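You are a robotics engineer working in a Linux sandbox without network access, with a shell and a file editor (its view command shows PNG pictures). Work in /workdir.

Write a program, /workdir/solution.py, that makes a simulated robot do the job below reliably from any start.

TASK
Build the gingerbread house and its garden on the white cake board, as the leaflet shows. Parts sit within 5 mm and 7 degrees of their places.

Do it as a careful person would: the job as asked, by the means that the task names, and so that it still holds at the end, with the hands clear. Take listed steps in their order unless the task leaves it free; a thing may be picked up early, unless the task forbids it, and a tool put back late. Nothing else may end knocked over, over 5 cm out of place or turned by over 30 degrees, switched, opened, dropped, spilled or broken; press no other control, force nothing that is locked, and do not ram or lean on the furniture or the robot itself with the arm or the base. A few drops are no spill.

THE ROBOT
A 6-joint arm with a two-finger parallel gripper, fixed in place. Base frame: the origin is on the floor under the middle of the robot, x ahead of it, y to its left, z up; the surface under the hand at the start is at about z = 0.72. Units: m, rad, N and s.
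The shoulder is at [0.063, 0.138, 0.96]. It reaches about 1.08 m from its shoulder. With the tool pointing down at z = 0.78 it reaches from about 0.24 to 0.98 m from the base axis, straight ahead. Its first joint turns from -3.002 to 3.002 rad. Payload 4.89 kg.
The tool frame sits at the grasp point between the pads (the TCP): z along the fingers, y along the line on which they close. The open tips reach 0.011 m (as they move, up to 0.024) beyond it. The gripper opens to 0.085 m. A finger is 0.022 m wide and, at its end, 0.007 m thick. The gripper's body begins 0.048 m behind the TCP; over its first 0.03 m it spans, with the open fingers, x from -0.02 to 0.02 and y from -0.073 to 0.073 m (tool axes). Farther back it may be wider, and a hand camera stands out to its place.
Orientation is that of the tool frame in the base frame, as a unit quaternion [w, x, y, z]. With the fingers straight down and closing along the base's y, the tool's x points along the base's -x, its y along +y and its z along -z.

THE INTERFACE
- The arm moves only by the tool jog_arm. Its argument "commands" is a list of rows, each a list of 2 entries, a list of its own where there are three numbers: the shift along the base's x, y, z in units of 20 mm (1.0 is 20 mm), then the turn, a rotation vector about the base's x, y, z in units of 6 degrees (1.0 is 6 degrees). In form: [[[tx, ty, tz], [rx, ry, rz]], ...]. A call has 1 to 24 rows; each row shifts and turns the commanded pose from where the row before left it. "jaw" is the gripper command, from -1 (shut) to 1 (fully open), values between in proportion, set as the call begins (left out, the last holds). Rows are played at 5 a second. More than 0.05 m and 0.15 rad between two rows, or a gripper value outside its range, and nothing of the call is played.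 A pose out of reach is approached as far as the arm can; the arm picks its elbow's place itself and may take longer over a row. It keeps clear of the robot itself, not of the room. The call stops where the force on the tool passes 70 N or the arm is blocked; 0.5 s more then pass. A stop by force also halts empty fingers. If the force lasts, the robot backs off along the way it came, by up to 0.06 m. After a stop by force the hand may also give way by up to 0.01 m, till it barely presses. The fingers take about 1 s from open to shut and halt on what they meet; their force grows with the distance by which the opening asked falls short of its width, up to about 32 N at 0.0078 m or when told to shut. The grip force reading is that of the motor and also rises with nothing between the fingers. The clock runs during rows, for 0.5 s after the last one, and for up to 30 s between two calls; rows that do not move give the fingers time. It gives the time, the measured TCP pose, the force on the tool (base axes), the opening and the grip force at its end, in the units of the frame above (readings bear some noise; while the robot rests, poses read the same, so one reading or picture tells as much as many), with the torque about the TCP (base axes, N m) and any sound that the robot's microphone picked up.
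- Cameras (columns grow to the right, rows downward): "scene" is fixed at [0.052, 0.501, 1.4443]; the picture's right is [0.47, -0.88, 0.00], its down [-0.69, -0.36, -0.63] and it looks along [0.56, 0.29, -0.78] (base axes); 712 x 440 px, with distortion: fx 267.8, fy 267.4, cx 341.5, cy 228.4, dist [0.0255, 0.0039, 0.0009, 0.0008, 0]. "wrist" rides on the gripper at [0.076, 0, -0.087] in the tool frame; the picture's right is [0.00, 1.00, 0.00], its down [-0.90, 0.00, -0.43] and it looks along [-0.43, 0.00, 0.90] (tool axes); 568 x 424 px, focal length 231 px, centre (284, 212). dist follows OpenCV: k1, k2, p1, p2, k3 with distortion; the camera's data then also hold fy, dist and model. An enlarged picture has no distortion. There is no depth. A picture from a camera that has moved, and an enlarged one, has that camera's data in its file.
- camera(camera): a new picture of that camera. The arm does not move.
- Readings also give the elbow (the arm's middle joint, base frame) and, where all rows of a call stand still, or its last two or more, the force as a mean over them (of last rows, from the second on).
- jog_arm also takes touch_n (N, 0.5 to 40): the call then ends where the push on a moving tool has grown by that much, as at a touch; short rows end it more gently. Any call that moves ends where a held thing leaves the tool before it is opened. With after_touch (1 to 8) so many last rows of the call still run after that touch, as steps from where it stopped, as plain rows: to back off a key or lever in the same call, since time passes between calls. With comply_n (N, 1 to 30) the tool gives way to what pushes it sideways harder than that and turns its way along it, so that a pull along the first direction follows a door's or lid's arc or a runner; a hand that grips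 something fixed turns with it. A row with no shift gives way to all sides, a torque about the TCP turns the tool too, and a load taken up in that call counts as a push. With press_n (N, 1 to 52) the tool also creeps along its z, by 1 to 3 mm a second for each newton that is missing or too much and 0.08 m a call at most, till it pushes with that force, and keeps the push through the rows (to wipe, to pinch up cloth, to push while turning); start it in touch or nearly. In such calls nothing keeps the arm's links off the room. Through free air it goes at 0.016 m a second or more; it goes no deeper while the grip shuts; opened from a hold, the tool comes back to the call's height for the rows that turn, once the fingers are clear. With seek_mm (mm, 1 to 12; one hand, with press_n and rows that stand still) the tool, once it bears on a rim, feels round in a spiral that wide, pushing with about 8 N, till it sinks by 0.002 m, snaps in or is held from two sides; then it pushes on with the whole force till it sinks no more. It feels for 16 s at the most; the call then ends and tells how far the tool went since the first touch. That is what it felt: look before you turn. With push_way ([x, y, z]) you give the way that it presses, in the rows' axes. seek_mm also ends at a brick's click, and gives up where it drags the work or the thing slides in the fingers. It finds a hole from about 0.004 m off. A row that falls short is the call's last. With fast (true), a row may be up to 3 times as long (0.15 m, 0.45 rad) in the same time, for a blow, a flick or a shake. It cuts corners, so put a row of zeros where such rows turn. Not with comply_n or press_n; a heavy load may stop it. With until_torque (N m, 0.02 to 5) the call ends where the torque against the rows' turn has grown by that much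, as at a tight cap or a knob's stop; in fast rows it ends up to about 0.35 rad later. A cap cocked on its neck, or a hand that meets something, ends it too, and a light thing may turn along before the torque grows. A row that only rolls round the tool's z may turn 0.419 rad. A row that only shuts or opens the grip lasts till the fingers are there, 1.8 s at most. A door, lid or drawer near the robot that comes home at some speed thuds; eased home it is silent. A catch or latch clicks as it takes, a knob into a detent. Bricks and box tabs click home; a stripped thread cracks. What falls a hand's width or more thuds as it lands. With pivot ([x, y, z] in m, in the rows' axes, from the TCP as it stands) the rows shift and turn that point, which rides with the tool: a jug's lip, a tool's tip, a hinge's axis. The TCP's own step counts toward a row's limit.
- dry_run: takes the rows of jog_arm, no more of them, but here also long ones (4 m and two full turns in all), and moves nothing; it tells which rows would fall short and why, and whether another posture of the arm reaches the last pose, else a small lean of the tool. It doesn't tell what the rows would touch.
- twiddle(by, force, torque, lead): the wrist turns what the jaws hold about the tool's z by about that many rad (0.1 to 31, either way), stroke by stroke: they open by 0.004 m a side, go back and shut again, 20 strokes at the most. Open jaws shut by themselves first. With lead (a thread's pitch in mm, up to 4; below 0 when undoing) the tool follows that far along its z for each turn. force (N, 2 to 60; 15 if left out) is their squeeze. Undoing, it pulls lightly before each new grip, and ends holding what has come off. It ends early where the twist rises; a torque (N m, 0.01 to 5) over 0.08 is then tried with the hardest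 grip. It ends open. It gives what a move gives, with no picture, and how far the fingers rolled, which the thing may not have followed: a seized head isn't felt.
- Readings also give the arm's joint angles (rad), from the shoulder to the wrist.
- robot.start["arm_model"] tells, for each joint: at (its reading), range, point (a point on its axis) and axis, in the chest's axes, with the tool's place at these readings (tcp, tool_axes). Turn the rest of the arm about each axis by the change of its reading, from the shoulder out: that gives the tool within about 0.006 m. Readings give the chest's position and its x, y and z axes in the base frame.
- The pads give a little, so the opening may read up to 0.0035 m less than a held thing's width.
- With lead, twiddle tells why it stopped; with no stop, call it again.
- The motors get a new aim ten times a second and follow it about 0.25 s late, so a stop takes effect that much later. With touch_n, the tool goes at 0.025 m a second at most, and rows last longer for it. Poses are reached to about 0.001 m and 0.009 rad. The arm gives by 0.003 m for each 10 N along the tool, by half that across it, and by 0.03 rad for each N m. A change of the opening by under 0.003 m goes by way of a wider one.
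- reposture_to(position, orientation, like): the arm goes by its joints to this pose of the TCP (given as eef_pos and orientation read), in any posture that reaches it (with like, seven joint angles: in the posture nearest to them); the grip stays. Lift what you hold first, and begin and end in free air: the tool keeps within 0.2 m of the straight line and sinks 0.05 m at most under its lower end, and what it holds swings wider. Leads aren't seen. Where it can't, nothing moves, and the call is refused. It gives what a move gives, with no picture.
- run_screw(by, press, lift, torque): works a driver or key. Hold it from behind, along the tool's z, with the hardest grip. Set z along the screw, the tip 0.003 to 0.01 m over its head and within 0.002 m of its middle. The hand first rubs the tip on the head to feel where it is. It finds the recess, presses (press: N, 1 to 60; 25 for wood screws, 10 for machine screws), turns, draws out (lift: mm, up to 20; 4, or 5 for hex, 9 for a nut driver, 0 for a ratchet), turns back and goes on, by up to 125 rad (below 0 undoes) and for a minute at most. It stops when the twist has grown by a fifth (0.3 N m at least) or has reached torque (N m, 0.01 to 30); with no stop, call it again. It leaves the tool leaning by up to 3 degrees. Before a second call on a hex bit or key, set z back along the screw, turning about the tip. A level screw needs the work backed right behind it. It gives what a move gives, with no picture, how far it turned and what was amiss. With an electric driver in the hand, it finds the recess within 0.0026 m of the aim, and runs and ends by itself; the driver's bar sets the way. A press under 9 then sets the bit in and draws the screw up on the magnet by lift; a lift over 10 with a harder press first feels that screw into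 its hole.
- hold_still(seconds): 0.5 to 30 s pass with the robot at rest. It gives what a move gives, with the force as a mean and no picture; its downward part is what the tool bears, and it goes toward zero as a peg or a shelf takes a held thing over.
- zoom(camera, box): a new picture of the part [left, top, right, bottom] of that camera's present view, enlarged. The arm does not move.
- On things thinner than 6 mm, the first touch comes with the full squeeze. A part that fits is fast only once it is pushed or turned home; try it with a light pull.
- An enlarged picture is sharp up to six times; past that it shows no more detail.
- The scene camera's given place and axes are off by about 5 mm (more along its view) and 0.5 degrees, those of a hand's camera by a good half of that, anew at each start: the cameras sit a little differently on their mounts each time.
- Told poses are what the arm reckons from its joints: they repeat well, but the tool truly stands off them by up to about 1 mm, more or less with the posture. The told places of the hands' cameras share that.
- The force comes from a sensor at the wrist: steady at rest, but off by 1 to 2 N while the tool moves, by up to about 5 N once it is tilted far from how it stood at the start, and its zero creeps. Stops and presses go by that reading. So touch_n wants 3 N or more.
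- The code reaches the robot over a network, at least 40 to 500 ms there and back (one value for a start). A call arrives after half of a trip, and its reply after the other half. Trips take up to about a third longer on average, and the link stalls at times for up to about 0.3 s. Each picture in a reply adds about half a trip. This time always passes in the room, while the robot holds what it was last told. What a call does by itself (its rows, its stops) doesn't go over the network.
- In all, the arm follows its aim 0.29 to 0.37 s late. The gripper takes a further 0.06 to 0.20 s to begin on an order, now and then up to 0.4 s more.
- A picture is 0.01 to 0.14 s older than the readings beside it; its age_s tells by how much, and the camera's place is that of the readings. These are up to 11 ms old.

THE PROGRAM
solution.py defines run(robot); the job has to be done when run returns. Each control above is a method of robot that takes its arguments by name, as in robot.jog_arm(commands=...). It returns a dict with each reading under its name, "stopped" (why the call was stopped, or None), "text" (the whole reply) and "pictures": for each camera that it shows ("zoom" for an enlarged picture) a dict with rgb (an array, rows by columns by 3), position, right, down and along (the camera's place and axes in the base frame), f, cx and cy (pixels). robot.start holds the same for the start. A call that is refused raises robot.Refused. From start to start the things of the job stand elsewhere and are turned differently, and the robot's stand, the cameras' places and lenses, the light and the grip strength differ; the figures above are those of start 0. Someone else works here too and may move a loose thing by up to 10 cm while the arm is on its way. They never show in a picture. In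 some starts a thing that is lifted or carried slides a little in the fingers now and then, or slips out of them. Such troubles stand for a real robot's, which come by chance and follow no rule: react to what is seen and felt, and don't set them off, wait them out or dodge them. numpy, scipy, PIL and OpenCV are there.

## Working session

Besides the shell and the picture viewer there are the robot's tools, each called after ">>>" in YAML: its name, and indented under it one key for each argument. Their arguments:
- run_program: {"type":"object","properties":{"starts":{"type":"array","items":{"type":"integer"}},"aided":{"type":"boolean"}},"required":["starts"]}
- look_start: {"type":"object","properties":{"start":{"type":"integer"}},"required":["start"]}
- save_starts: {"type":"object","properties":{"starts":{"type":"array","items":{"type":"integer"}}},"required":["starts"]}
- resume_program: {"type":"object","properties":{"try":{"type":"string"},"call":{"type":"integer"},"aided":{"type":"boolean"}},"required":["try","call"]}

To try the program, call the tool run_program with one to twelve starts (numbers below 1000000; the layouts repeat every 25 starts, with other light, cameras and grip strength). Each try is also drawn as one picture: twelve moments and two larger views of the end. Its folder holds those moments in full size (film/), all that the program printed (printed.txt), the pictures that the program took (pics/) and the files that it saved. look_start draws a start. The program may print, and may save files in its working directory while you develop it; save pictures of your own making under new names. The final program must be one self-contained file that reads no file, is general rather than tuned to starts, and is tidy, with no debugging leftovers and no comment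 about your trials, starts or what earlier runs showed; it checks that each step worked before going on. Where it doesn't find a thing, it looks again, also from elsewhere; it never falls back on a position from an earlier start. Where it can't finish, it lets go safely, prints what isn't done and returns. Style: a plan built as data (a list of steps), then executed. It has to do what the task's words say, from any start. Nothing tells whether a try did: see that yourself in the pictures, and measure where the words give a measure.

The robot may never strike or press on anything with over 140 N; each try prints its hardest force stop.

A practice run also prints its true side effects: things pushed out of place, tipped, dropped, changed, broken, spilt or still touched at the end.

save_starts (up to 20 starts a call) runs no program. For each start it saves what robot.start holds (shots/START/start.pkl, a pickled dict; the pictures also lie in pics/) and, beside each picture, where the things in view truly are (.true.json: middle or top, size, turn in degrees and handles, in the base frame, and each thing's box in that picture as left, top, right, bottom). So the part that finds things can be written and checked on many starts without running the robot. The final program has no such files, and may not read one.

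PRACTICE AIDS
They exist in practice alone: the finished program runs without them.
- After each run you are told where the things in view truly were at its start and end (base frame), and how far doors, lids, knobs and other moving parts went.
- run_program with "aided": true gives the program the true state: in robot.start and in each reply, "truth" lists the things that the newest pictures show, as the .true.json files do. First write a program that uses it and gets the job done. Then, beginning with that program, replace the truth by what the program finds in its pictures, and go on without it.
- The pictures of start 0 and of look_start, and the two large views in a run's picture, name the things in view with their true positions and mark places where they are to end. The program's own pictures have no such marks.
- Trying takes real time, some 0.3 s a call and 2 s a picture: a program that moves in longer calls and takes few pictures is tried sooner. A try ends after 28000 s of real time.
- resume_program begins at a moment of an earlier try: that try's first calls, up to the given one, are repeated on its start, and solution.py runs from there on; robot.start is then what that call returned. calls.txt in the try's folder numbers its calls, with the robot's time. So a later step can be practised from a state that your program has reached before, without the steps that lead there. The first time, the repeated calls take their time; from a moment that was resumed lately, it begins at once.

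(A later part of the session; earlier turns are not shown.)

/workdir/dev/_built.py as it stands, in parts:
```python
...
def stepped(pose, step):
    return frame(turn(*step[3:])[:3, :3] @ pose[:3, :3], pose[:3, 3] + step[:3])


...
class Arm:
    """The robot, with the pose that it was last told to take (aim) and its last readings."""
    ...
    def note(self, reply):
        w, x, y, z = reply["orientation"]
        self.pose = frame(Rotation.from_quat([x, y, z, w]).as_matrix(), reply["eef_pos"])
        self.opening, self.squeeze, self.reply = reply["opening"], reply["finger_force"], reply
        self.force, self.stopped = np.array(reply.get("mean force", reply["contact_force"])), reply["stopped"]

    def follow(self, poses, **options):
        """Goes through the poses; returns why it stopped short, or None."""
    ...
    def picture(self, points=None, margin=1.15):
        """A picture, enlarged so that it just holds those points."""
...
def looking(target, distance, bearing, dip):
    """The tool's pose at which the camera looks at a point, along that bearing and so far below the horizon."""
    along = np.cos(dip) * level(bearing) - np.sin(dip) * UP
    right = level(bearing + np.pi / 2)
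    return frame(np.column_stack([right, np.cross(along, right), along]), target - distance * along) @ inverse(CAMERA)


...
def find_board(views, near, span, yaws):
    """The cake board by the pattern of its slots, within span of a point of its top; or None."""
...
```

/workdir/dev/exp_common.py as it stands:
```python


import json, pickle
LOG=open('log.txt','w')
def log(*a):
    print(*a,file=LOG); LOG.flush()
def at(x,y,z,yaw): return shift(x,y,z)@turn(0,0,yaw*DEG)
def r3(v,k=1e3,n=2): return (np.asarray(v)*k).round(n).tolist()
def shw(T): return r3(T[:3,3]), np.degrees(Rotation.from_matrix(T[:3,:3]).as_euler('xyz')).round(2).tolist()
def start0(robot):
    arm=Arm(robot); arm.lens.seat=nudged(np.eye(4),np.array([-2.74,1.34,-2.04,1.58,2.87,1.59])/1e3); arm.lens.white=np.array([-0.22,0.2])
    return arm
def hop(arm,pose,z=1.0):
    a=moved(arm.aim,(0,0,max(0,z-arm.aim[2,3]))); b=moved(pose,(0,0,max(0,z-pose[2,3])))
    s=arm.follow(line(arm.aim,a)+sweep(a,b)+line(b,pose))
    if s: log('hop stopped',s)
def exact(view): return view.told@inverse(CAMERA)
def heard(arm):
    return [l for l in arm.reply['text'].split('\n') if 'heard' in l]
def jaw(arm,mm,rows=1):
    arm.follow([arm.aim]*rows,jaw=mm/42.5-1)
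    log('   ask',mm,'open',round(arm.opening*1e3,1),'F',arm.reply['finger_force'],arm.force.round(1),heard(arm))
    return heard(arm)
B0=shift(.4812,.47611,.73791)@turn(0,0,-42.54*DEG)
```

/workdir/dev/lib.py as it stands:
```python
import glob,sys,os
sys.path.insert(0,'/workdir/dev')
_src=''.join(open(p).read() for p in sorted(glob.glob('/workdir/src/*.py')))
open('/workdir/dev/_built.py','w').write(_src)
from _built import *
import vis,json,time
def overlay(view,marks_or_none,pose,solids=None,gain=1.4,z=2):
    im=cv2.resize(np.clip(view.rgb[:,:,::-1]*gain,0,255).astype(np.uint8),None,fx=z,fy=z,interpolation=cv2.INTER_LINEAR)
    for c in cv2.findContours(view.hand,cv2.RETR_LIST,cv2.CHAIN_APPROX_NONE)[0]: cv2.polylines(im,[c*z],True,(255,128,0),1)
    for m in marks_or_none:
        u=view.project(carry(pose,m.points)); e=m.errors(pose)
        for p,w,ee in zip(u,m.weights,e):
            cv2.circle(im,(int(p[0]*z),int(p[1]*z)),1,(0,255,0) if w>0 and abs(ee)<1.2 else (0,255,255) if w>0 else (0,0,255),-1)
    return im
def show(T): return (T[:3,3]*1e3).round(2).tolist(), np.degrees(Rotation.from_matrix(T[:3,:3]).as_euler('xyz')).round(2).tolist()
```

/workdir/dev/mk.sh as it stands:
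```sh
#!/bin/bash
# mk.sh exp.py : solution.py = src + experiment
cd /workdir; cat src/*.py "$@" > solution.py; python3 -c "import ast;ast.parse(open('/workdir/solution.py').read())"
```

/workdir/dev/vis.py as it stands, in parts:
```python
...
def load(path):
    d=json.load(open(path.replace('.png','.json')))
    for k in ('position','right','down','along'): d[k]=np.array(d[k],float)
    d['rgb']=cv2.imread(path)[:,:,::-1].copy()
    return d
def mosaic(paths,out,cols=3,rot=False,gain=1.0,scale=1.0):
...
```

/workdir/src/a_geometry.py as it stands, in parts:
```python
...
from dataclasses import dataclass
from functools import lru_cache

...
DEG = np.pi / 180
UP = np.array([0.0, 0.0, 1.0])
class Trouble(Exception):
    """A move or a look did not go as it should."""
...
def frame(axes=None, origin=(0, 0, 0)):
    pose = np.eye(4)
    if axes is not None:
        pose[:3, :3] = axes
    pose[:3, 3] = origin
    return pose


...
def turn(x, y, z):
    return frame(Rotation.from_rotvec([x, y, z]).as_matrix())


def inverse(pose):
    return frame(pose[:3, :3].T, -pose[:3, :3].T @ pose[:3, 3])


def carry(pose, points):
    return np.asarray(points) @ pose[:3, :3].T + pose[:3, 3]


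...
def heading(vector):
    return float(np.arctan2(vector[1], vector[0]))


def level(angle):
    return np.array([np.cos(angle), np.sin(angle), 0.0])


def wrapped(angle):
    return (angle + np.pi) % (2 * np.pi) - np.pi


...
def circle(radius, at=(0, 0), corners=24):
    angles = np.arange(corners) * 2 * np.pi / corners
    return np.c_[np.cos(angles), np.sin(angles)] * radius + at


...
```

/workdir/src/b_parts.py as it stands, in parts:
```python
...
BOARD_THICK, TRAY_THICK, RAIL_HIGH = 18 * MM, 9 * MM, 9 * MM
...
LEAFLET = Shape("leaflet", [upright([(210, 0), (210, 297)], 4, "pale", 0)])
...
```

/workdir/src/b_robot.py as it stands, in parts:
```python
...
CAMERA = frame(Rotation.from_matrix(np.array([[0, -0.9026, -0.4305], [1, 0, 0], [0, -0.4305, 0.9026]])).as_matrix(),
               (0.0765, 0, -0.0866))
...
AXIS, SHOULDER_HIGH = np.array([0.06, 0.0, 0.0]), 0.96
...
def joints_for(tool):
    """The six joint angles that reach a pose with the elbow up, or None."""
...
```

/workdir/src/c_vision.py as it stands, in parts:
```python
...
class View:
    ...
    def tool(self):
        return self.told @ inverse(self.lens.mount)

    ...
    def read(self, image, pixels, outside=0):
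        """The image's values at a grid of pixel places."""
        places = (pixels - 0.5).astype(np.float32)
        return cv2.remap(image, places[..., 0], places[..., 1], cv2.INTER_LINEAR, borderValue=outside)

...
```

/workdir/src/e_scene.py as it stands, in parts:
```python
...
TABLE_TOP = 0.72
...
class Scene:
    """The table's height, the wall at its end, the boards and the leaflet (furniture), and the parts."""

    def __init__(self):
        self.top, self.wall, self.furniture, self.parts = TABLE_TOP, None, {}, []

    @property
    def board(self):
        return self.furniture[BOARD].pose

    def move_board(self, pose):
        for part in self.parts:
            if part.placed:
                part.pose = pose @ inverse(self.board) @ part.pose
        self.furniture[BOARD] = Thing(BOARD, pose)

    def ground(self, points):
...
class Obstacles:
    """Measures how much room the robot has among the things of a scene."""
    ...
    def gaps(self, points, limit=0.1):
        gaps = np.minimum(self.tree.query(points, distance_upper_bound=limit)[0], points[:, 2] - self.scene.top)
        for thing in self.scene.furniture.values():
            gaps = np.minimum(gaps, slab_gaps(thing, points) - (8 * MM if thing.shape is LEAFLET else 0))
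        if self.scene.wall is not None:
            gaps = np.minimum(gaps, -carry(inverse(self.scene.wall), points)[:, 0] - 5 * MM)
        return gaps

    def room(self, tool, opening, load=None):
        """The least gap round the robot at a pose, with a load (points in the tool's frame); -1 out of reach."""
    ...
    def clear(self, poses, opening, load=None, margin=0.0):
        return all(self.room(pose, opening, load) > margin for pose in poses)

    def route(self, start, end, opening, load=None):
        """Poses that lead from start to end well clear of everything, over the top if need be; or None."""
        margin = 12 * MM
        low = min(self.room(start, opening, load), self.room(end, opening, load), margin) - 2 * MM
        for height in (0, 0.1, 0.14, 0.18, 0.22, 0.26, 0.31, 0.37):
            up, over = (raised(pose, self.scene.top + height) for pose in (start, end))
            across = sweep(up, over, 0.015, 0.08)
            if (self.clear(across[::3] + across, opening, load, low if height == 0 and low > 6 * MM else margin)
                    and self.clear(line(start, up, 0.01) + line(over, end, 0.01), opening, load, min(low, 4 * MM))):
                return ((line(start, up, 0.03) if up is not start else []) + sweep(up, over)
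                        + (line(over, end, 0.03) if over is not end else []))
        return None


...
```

```bash
cd /workdir && cat > dev/t5.py <<'E'
from lib import *
ims=[]
for s in range(25,34):
    im=cv2.imread(f'runs/008_start{s}/pics/018_zoom.png')
    c=im[130:290,240:500].astype(np.float32); c=c*(170/np.percentile(c,90,axis=(0,1)))
    ims.append(cv2.resize(np.clip(c,0,255).astype(np.uint8),None,fx=2,fy=2,interpolation=cv2.INTER_CUBIC))
ims=[]
for s in range(25,34):
    im=cv2.rotate(cv2.imread(f'runs/008_start{s}/pics/018_zoom.png'),cv2.ROTATE_180)
    c=im[100:280,270:530].astype(np.float32); c=c*(170/np.percentile(c,90,axis=(0,1)))
    ims.append(cv2.resize(np.clip(c,0,255).astype(np.uint8),None,fx=2,fy=2,interpolation=cv2.INTER_CUBIC))
vis.mosaic(ims,'pics/m.png',3)
E
python3 dev/t5.py; python3 -c "
import pickle;s=pickle.load(open('/workdir/shots/0/start.pkl','rb'));print(s['arm_model']['range'])"; grep -h "ask" runs/01*/log.txt | head -30
```

```text
[[-2.96706, 2.96706], [-1.65806, 1.95477], [0.0, 0.0], [0.03491, 2.86234], [-1.15192, 4.76475], [-2.96706, 2.96706], [-3.05433, 3.05433]]
   ask 40 open 40.6 F 0.1 [-0.4 -0.   0.1] []
   ask 20 open 19.5 F 0.0 [-0.6  0.2  0.1] []
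   ask 12 open 11.5 F 0.0 [-0.4  0.1  0.1] []
   ask 9 open 8.3 F 0.1 [-0.4 -0.  -0.1] []
   ask 6 open 5.8 F 0.1 [-0.2 -0.2 -0.3] []
   ask 3 open 2.6 F 0.0 [-0.2 -0.1 -0.3] []
   ask 9 open 9.3 F 0.0 [-0.2 -0.1 -0.3] []
   ask 5 open 4.8 F 0.0 [-0.2 -0.  -0.1] []
   ask 9 open 9.3 F 0.1 [-0.1  0.2  0. ] []
   ask 4 open 4.8 F 0.0 [-0.3  0.2 -0. ] []
   ask 9 open 9.3 F 0.0 [-0.4  0.1 -0.2] []
   ask 2 open 2.9 F 0.1 [-0.3  0.1 -0.1] []
   ask 9 open 9.6 F 0.1 [-0.1  0.2 -0.1] []
   ask 1 open 0.0 F 25.9 [-0.1  0.1 -0.2] []
   ask 6 open 6.1 F 0.4 [-0.2  0.7  0.1] []
   ask 5 open 6.1 F 4.8 [0.1 0.6 0.4] []
   ask 4 open 6.1 F 5.7 [0.  0.5 0.4] []
   ask 3 open 3.2 F 26.6 [0.1 0.3 0.2] ['heard: crash']
   ask 6 open 6.1 F 1.0 [-0.2 -0.4  0.1] []
   ask 5 open 6.1 F 0.7 [-0.2 -0.4  0.3] []
   ask 4 open 6.1 F 6.2 [-0.4 -0.2  0.3] []
   ask 3 open 6.1 F 11.8 [-0.5 -0.1  0.2] []
   ask 2 open 3.2 F 26.3 [-0.6  0.5  0. ] ['heard: crash']
   ask 6 open 6.1 F 0.1 [-0.1  0.2  0.4] []
   ask 5 open 6.1 F 4.9 [-0.1  0.4  0.2] []
   ask 4 open 6.1 F 6.1 [-0.1  0.4  0.1] []
   ask 3 open 2.6 F 0.0 [-0.1  0.5  0.2] ['heard: crash']
   ask 6 open 6.4 F 0.1 [-0.2  0.2  0.5] []
   ask 5 open 6.1 F 3.4 [-0.1  0.5  0.3] []
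   ask 4 open 6.1 F 6.3 [0.  0.2 0.4] [][ WARN:0@0.415] global loadsave.cpp:275 findDecoder imread_('runs/008_start29/pics/018_zoom.png'): can't open/read file: check file path/integrity
Traceback (most recent call last):
  File "/workdir/dev/t5.py", line 5, in <module>
    c=im[130:290,240:500].astype(np.float32); c=c*(170/np.percentile(c,90,axis=(0,1)))
      ~~^^^^^^^^^^^^^^^^^
TypeError: 'NoneType' object is not subscriptable
```

View /workdir/pics/m.png

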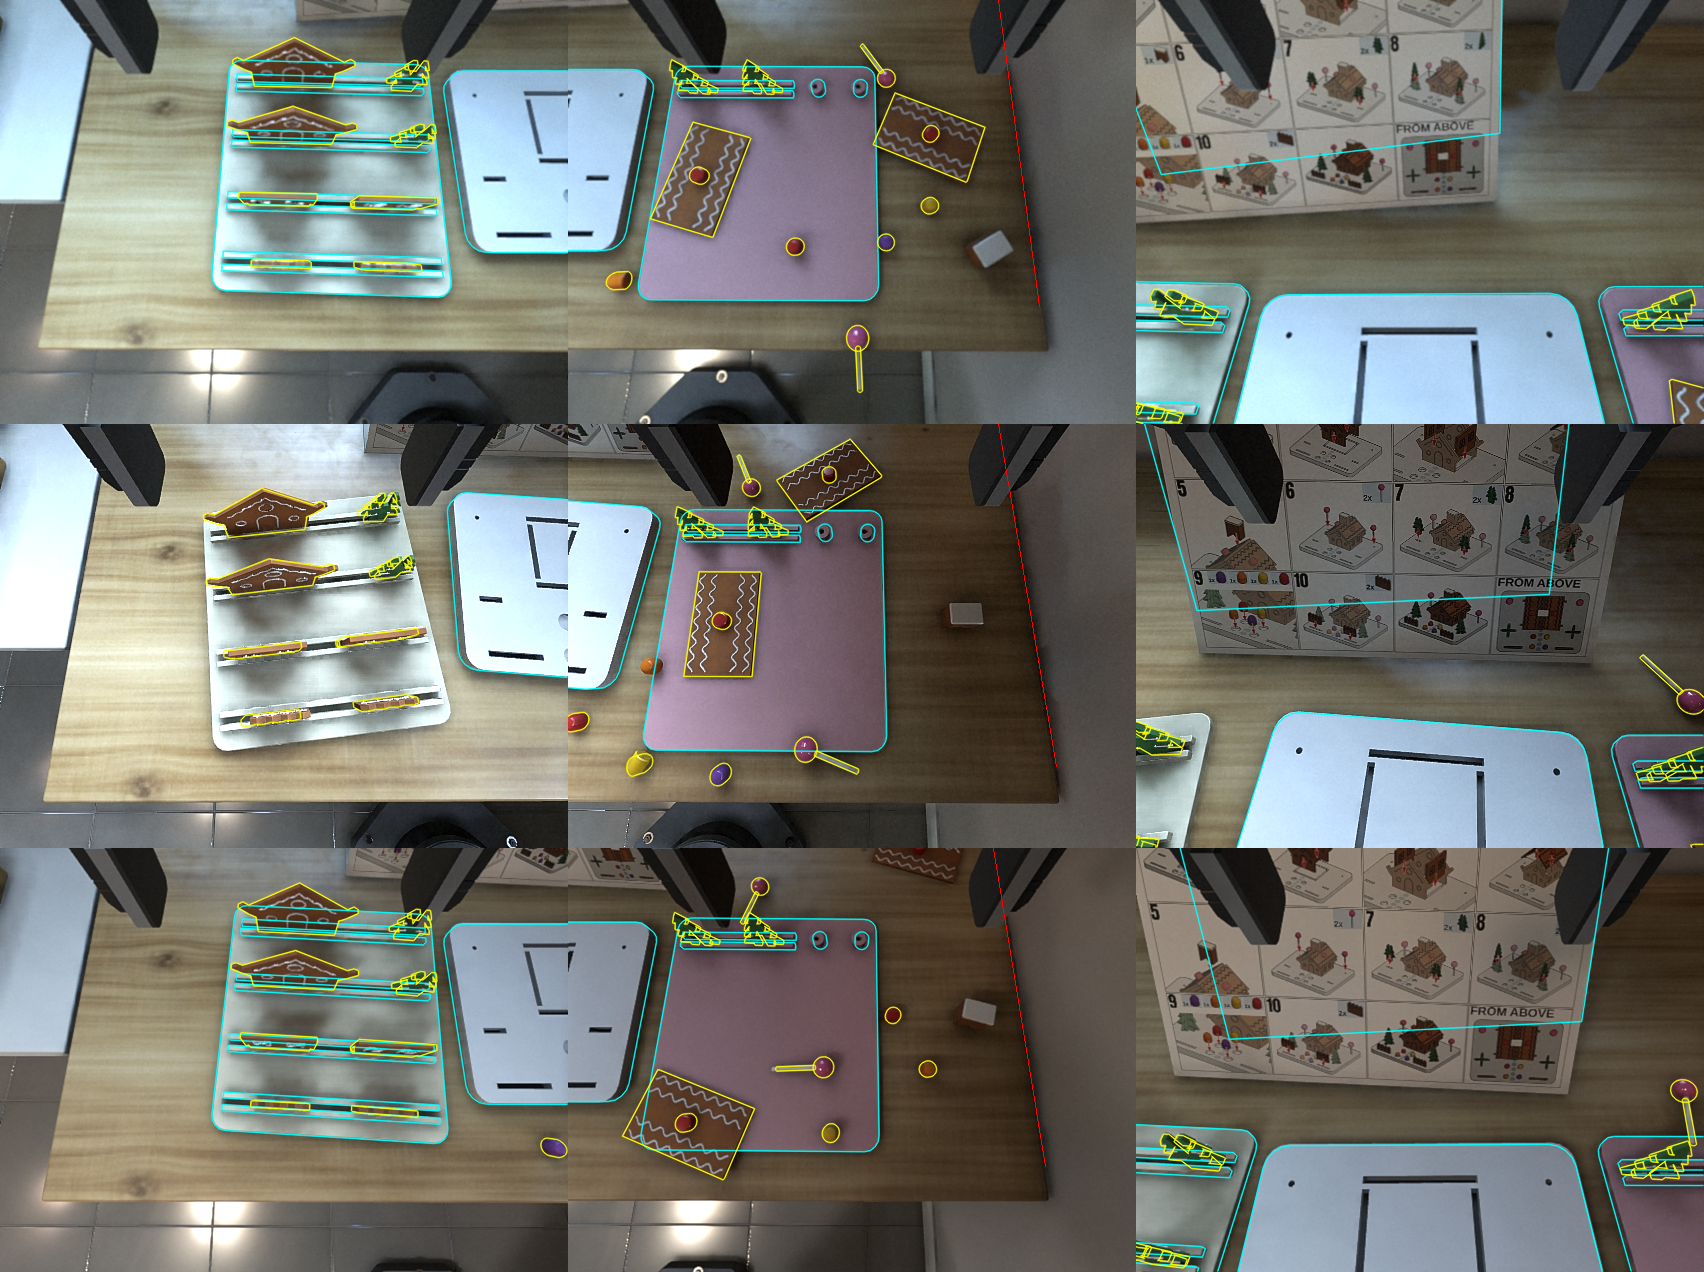

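```bash
cd /workdir && cat > dev/t5.py <<'E'
from lib import *
ims=[]
for s in range(25,34):
    im=cv2.rotate(cv2.imread(sorted(glob.glob(f'runs/008_start{s}/pics/*zoom.png'))[-1]),cv2.ROTATE_180)
    c=im[110:270,270:530].astype(np.float32); c=c*(170/np.percentile(c,90,axis=(0,1)))
    ims.append(cv2.resize(np.clip(c,0,255).astype(np.uint8),None,fx=1.7,fy=1.7,interpolation=cv2.INTER_CUBIC))
vis.mosaic(ims,'pics/m.png',3)
E
python3 dev/t5.py
```

```text
(no output)
```

View /workdir/pics/m.png

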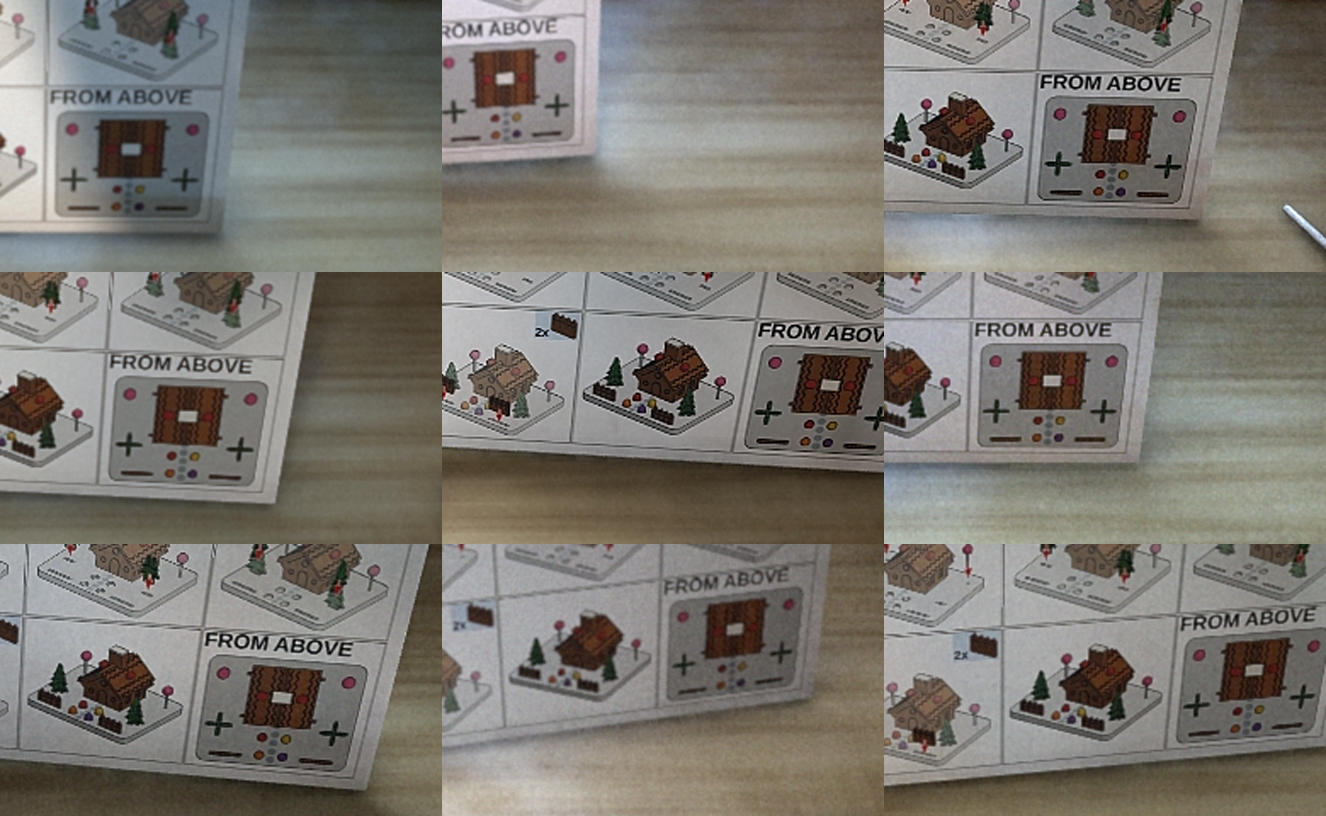

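```bash
cd /workdir && python3 - <<'E'
import re
p='src/e_scene.py'; s=open(p).read()
s=s.replace('''    """The table's height, the wall at its end, the boards and the leaflet (furniture), and the parts."""

    def __init__(self):
        self.top, self.wall, self.furniture, self.parts = TABLE_TOP, None, {}, []
''','''    """The table's height, the wall at its end, the boards and the leaflet (furniture), and the parts.

    Things that have not been found yet may stand up to clutter above the table.
    """

    def __init__(self):
        self.top, self.clutter, self.wall, self.furniture, self.parts = TABLE_TOP, LEAFLET.high, None, {}, []
''')
s=s.replace('''        gaps = np.minimum(self.tree.query(points, distance_upper_bound=limit)[0], points[:, 2] - self.scene.top)
''','''        gaps = self.tree.query(points, distance_upper_bound=limit)[0]
        gaps = np.minimum(gaps, points[:, 2] - self.scene.top - self.scene.clutter)
''')
s=s.replace("self.clear(across[::3] + across,","self.clear(across[::4] + across,")
open(p,'w').write(s)
E
cat > src/g_look.py <<'E'


# ---------------------------------------------------------------- looking round

def disc(middle, radius):
    return middle + np.c_[circle(radius, corners=8), np.zeros(8)]


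class Surveyor:
    """Moves the hand about and keeps the scene up to date."""

    def __init__(self, robot):
        self.arm, self.scene = Arm(robot), Scene()
        self.hint = robot.start["pictures"]["scene"]

    def travel(self, pose):
        route = Obstacles(self.scene).route(self.arm.aim, pose, self.arm.opening)
        if route is None:
            raise Trouble("no free way")
        if self.arm.follow(route):
            raise Trouble(self.arm.stopped)

    def look(self, point, radius=None, distance=0.4, bearing=None, dip=70 * DEG):
        """A view of a point, as nearly from the asked side as there is room for; enlarged to hold that radius."""
        bearing = heading(point - AXIS) if bearing is None else bearing
        obstacles = Obstacles(self.scene)
        changes = product((0, 20, -20, 45, -45, 80, -80), (0, -12, 12, -24), (1, 1.2, 1.45, 0.85))
        for aside, steeper, farther in sorted(changes, key=lambda c: abs(c[0]) / 30 + abs(c[1]) / 15 + abs(c[2] - 1) * 5):
            pose = looking(point, distance * farther, bearing + aside * DEG, dip + steeper * DEG)
            if obstacles.room(pose, self.arm.opening) > 0.02:
                self.travel(pose)
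                return self.arm.picture(None if radius is None else disc(point, radius), 1)
        raise Trouble("no place to look from")

    def first_sight_of_board(self):
        """Wide views, from where the fixed camera points, until one shows the cake board."""
        eye, along = np.array(self.hint["position"]), np.array(self.hint["along"])
        facing = heading(self.arm.pose[:3, 3] - AXIS)
        facing += np.clip(wrapped(heading(eye + along * (TABLE_TOP - eye[2]) / along[2] - AXIS) - facing), -30 * DEG, 30 * DEG)
        for aside, reach in ((0, 0.6), (20, 0.6), (-20, 0.6), (0, 0.75), (45, 0.6), (-40, 0.6), (75, 0.6)):
            point = AXIS + reach * level(facing + aside * DEG) + (TABLE_TOP + BOARD_THICK) * UP
            view = self.look(point, None, 0.55, dip=65 * DEG)
            found = find_board([view], point, 0.5, np.arange(0, 360, 4) * DEG)
            if found:
                return found.pose
        raise Trouble("the cake board is not in sight")
E
sed -i 's/^from functools import lru_cache/from functools import lru_cache\nfrom itertools import product/' src/a_geometry.py
cat > dev/exp6.py <<'E'

def run(robot):
    import time
    s=Surveyor(robot); arm=s.arm; sc=s.scene; keep={}
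    board=s.first_sight_of_board(); log('board',shw(board),arm.reply['clock'])
    mid=np.r_[board[:2,3],TABLE_TOP+BOARD_THICK]; ahead=heading(mid-AXIS); T=frame(turn(0,0,ahead-np.pi/2)[:3,:3],mid)
    keep['wide']=[s.look(carry(T,(x,0.08,0)),None,0.56,ahead,58*DEG) for x in (-0.2,0,0.2)]
    sc.clutter=0.125
    keep['cal']=[s.look(mid,0.15,0.28,ahead+b*DEG,d*DEG) for b,d in ((60,50),(30,80),(0,48),(-30,80),(-60,50))]
    sc.clutter=0.29
    T=frame(turn(0,0,-45*DEG)[:3,:3],mid)
    keep['zoom']=[s.look(carry(T,(x,y,0)),0.2,0.43,45*DEG+b*DEG,d*DEG) for x,y,b,d in ((-0.33,0.02,0,68),(-0.1,-0.03,0,72),(0.15,-0.03,0,72),(0.38,-0.03,-15,72),(0.42,0.2,-10,62),(0.2,0.2,0,62))]
    pickle.dump(({k:[dict(rgb=v.rgb.astype(np.uint8),f=v.f,cx=v.centre[0],cy=v.centre[1],position=v.told[:3,3],right=v.told[:3,0],down=v.told[:3,1],along=v.told[:3,2]) for v in vs] for k,vs in keep.items()},arm.lens.mount,board),open('views.pkl','wb'))
    log('done',arm.reply['clock'])
E
dev/mk.sh dev/exp_common.py dev/exp6.py
cat > dev/fake.py <<'E'
"""a kinematic stand-in for the robot, to test plans without running the simulator"""
from lib import *
import pickle
class Fake:
    class Refused(Exception): pass
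    def __init__(s,start):
        s.start=pickle.load(open(f'/workdir/shots/{start}/start.pkl','rb')); w,x,y,z=s.start['orientation']
        s.pose=frame(Rotation.from_quat([x,y,z,w]).as_matrix(),s.start['eef_pos']); s.opening=0.085; s.clock=0; s.path=[]
    def reply(s):
        x,y,z,w=Rotation.from_matrix(s.pose[:3,:3]).as_quat()
        return dict(orientation=[w,x,y,z],eef_pos=s.pose[:3,3],opening=s.opening,finger_force=5,contact_force=[0,0,0],stopped=None,text='',clock=s.clock)
    def jog_arm(s,commands,jaw=None,**k):
        assert 1<=len(commands)<=24
        for t,r in commands:
            st=np.r_[np.array(t)*0.02,np.array(r)*6*DEG]; assert np.linalg.norm(st[:3])<=0.05 and np.linalg.norm(st[3:])<=0.15
            s.pose=stepped(s.pose,st); s.path.append(s.pose); s.clock+=0.2
            if joints_for(s.pose) is None: print('   out of range',show(s.pose))
        if jaw is not None: s.opening=(jaw+1)*0.0425
        s.clock+=0.7; return s.reply()
    def pic(s):
        c=s.pose@CAMERA
        return dict(rgb=np.zeros((424,568,3),np.uint8),f=231.1,cx=284,cy=212,position=c[:3,3],right=c[:3,0],down=c[:3,1],along=c[:3,2])
    def camera(s,camera): return dict(pictures=dict(wrist=s.pic()))
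    def zoom(s,camera,box): return dict(pictures=dict(zoom=s.pic()))
E
cat > dev/t6.py <<'E'
from fake import *
for st in range(25):
    b=[t for c in ('scene','wrist') for t in json.load(open(f'shots/{st}/pics/000_{c}.true.json'))['things'] if 'cake' in t['name']]
    if not b: print(st,'no board'); continue
    r=Fake(st); s=Surveyor(r); arm=s.arm; sc=s.scene; t0=time.time()
    eye, along = np.array(s.hint["position"]), np.array(s.hint["along"])
    facing = heading(arm.pose[:3, 3] - AXIS)
    facing += np.clip(wrapped(heading(eye + along * (TABLE_TOP - eye[2]) / along[2] - AXIS) - facing), -30 * DEG, 30 * DEG)
    s.look(AXIS+0.6*level(facing)+.738*UP,None,0.55,dip=65*DEG)
    mid=np.r_[b[0]['centre'][:2],.738]; ahead=heading(mid-AXIS); T=frame(turn(0,0,ahead-np.pi/2)[:3,:3],mid)
    [s.look(carry(T,(x,0.08,0)),None,0.56,ahead,58*DEG) for x in (-0.2,0,0.2)]
    sc.clutter=0.125
    V=[s.look(mid,0.15,0.28,ahead+b*DEG,d*DEG) for b,d in ((60,50),(30,80),(0,48),(-30,80),(-60,50))]
    sc.clutter=0.29
    T=frame(turn(0,0,-45*DEG)[:3,:3],mid)
    Z=[s.look(carry(T,(x,y,0)),0.2,0.43,45*DEG+b*DEG,d*DEG) for x,y,b,d in ((-0.33,0.02,0,68),(-0.1,-0.03,0,72),(0.15,-0.03,0,72),(0.38,-0.03,-15,72),(0.42,0.2,-10,62),(0.2,0.2,0,62))]
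    print(st,round(facing/DEG),round(ahead/DEG),round(r.clock),round(time.time()-t0,1),[round(v.tool[2,3]-.72,2) for v in V+Z],'max u',max(carry(inverse(T),p[:3,3])[0] for p in r.path).round(2))
E
python3 dev/t6.py
```

```text
0 43 49 34 0.5 [np.float64(0.17), np.float64(0.19), np.float64(0.16), np.float64(0.19), np.float64(0.17), np.float64(0.33), np.float64(0.33), np.float64(0.33), np.float64(0.33), np.float64(0.39), np.float64(0.33)] max u 0.39
1 76 53 34 0.5 [np.float64(0.17), np.float64(0.19), np.float64(0.16), np.float64(0.19), np.float64(0.17), np.float64(0.33), np.float64(0.33), np.float64(0.33), np.float64(0.33), np.float64(0.39), np.float64(0.33)] max u 0.39
2 56 54 34 0.5 [np.float64(0.17), np.float64(0.19), np.float64(0.16), np.float64(0.19), np.float64(0.17), np.float64(0.33), np.float64(0.33), np.float64(0.33), np.float64(0.33), np.float64(0.33), np.float64(0.33)] max u 0.42
3 53 48 33 0.5 [np.float64(0.17), np.float64(0.19), np.float64(0.16), np.float64(0.19), np.float64(0.17), np.float64(0.33), np.float64(0.33), np.float64(0.33), np.float64(0.33), np.float64(0.39), np.float64(0.39)] max u 0.39
4 61 48 33 0.5 [np.float64(0.17), np.float64(0.19), np.float64(0.16), np.float64(0.19), np.float64(0.17), np.float64(0.33), np.float64(0.33), np.float64(0.33), np.float64(0.33), np.float64(0.39), np.float64(0.39)] max u 0.39
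5 65 44 34 0.5 [np.float64(0.17), np.float64(0.19), np.float64(0.16), np.float64(0.19), np.float64(0.17), np.float64(0.33), np.float64(0.33), np.float64(0.33), np.float64(0.33), np.float64(0.39), np.float64(0.33)] max u 0.39
6 48 39 33 0.5 [np.float64(0.17), np.float64(0.19), np.float64(0.16), np.float64(0.19), np.float64(0.17), np.float64(0.33), np.float64(0.33), np.float64(0.33), np.float64(0.33), np.float64(0.39), np.float64(0.39)] max u 0.39
7 61 57 33 0.5 [np.float64(0.17), np.float64(0.19), np.float64(0.16), np.float64(0.19), np.float64(0.17), np.float64(0.33), np.float64(0.33), np.float64(0.33), np.float64(0.33), np.float64(0.39), np.float64(0.33)] max u 0.39
8 72 53 33 0.5 [np.float64(0.17), np.float64(0.19), np.float64(0.16), np.float64(0.19), np.float64(0.17), np.float64(0.33), np.float64(0.33), np.float64(0.33), np.float64(0.33), np.float64(0.39), np.float64(0.39)] max u 0.39
9 57 49 34 0.5 [np.float64(0.17), np.float64(0.19), np.float64(0.16), np.float64(0.19), np.float64(0.17), np.float64(0.33), np.float64(0.33), np.float64(0.33), np.float64(0.33), np.float64(0.33), np.float64(0.33)] max u 0.41
10 61 42 33 0.5 [np.float64(0.17), np.float64(0.19), np.float64(0.16), np.float64(0.19), np.float64(0.17), np.float64(0.33), np.float64(0.33), np.float64(0.33), np.float64(0.33), np.float64(0.33), np.float64(0.33)] max u 0.42
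11 50 49 33 0.5 [np.float64(0.17), np.float64(0.19), np.float64(0.16), np.float64(0.19), np.float64(0.17), np.float64(0.33), np.float64(0.33), np.float64(0.33), np.float64(0.33), np.float64(0.35), np.float64(0.39)] max u 0.38
12 35 48 35 0.5 [np.float64(0.17), np.float64(0.19), np.float64(0.16), np.float64(0.19), np.float64(0.17), np.float64(0.33), np.float64(0.33), np.float64(0.33), np.float64(0.33), np.float64(0.39), np.float64(0.33)] max u 0.39
13 64 48 33 0.5 [np.float64(0.17), np.float64(0.19), np.float64(0.16), np.float64(0.19), np.float64(0.17), np.float64(0.33), np.float64(0.33), np.float64(0.33), np.float64(0.33), np.float64(0.39), np.float64(0.39)] max u 0.39
14 57 49 33 0.5 [np.float64(0.17), np.float64(0.19), np.float64(0.16), np.float64(0.19), np.float64(0.17), np.float64(0.33), np.float64(0.33), np.float64(0.33), np.float64(0.33), np.float64(0.39), np.float64(0.33)] max u 0.39
15 63 40 34 0.5 [np.float64(0.17), np.float64(0.19), np.float64(0.16), np.float64(0.19), np.float64(0.17), np.float64(0.33), np.float64(0.33), np.float64(0.33), np.float64(0.33), np.float64(0.39), np.float64(0.33)] max u 0.39
16 76 59 34 0.5 [np.float64(0.17), np.float64(0.19), np.float64(0.16), np.float64(0.19), np.float64(0.17), np.float64(0.33), np.float64(0.33), np.float64(0.33), np.float64(0.33), np.float64(0.33), np.float64(0.33)] max u 0.41
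17 49 50 35 0.5 [np.float64(0.17), np.float64(0.19), np.float64(0.16), np.float64(0.19), np.float64(0.17), np.float64(0.33), np.float64(0.33), np.float64(0.33), np.float64(0.33), np.float64(0.33), np.float64(0.33)] max u 0.42
18 57 48 33 0.5 [np.float64(0.17), np.float64(0.19), np.float64(0.16), np.float64(0.19), np.float64(0.17), np.float64(0.33), np.float64(0.33), np.float64(0.33), np.float64(0.33), np.float64(0.39), np.float64(0.33)] max u 0.39
19 49 43 33 0.5 [np.float64(0.17), np.float64(0.19), np.float64(0.16), np.float64(0.19), np.float64(0.17), np.float64(0.33), np.float64(0.33), np.float64(0.33), np.float64(0.33), np.float64(0.33), np.float64(0.33)] max u 0.42
20 57 51 34 0.5 [np.float64(0.17), np.float64(0.19), np.float64(0.16), np.float64(0.19), np.float64(0.17), np.float64(0.33), np.float64(0.33), np.float64(0.33), np.float64(0.33), np.float64(0.39), np.float64(0.33)] max u 0.39
21 50 43 33 0.5 [np.float64(0.17), np.float64(0.19), np.float64(0.16), np.float64(0.19), np.float64(0.17), np.float64(0.33), np.float64(0.33), np.float64(0.33), np.float64(0.33), np.float64(0.39), np.float64(0.39)] max u 0.39
22 41 50 33 0.5 [np.float64(0.17), np.float64(0.19), np.float64(0.16), np.float64(0.19), np.float64(0.17), np.float64(0.33), np.float64(0.33), np.float64(0.33), np.float64(0.33), np.float64(0.33), np.float64(0.33)] max u 0.42
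23 61 44 32 0.5 [np.float64(0.17), np.float64(0.19), np.float64(0.16), np.float64(0.19), np.float64(0.17), np.float64(0.33), np.float64(0.33), np.float64(0.33), np.float64(0.33), np.float64(0.39), np.float64(0.39)] max u 0.39
24 60 54 33 0.5 [np.float64(0.17), np.float64(0.19), np.float64(0.16), np.float64(0.19), np.float64(0.17), np.float64(0.33), np.float64(0.33), np.float64(0.33), np.float64(0.33), np.float64(0.39), np.float64(0.33)] max u 0.39
```

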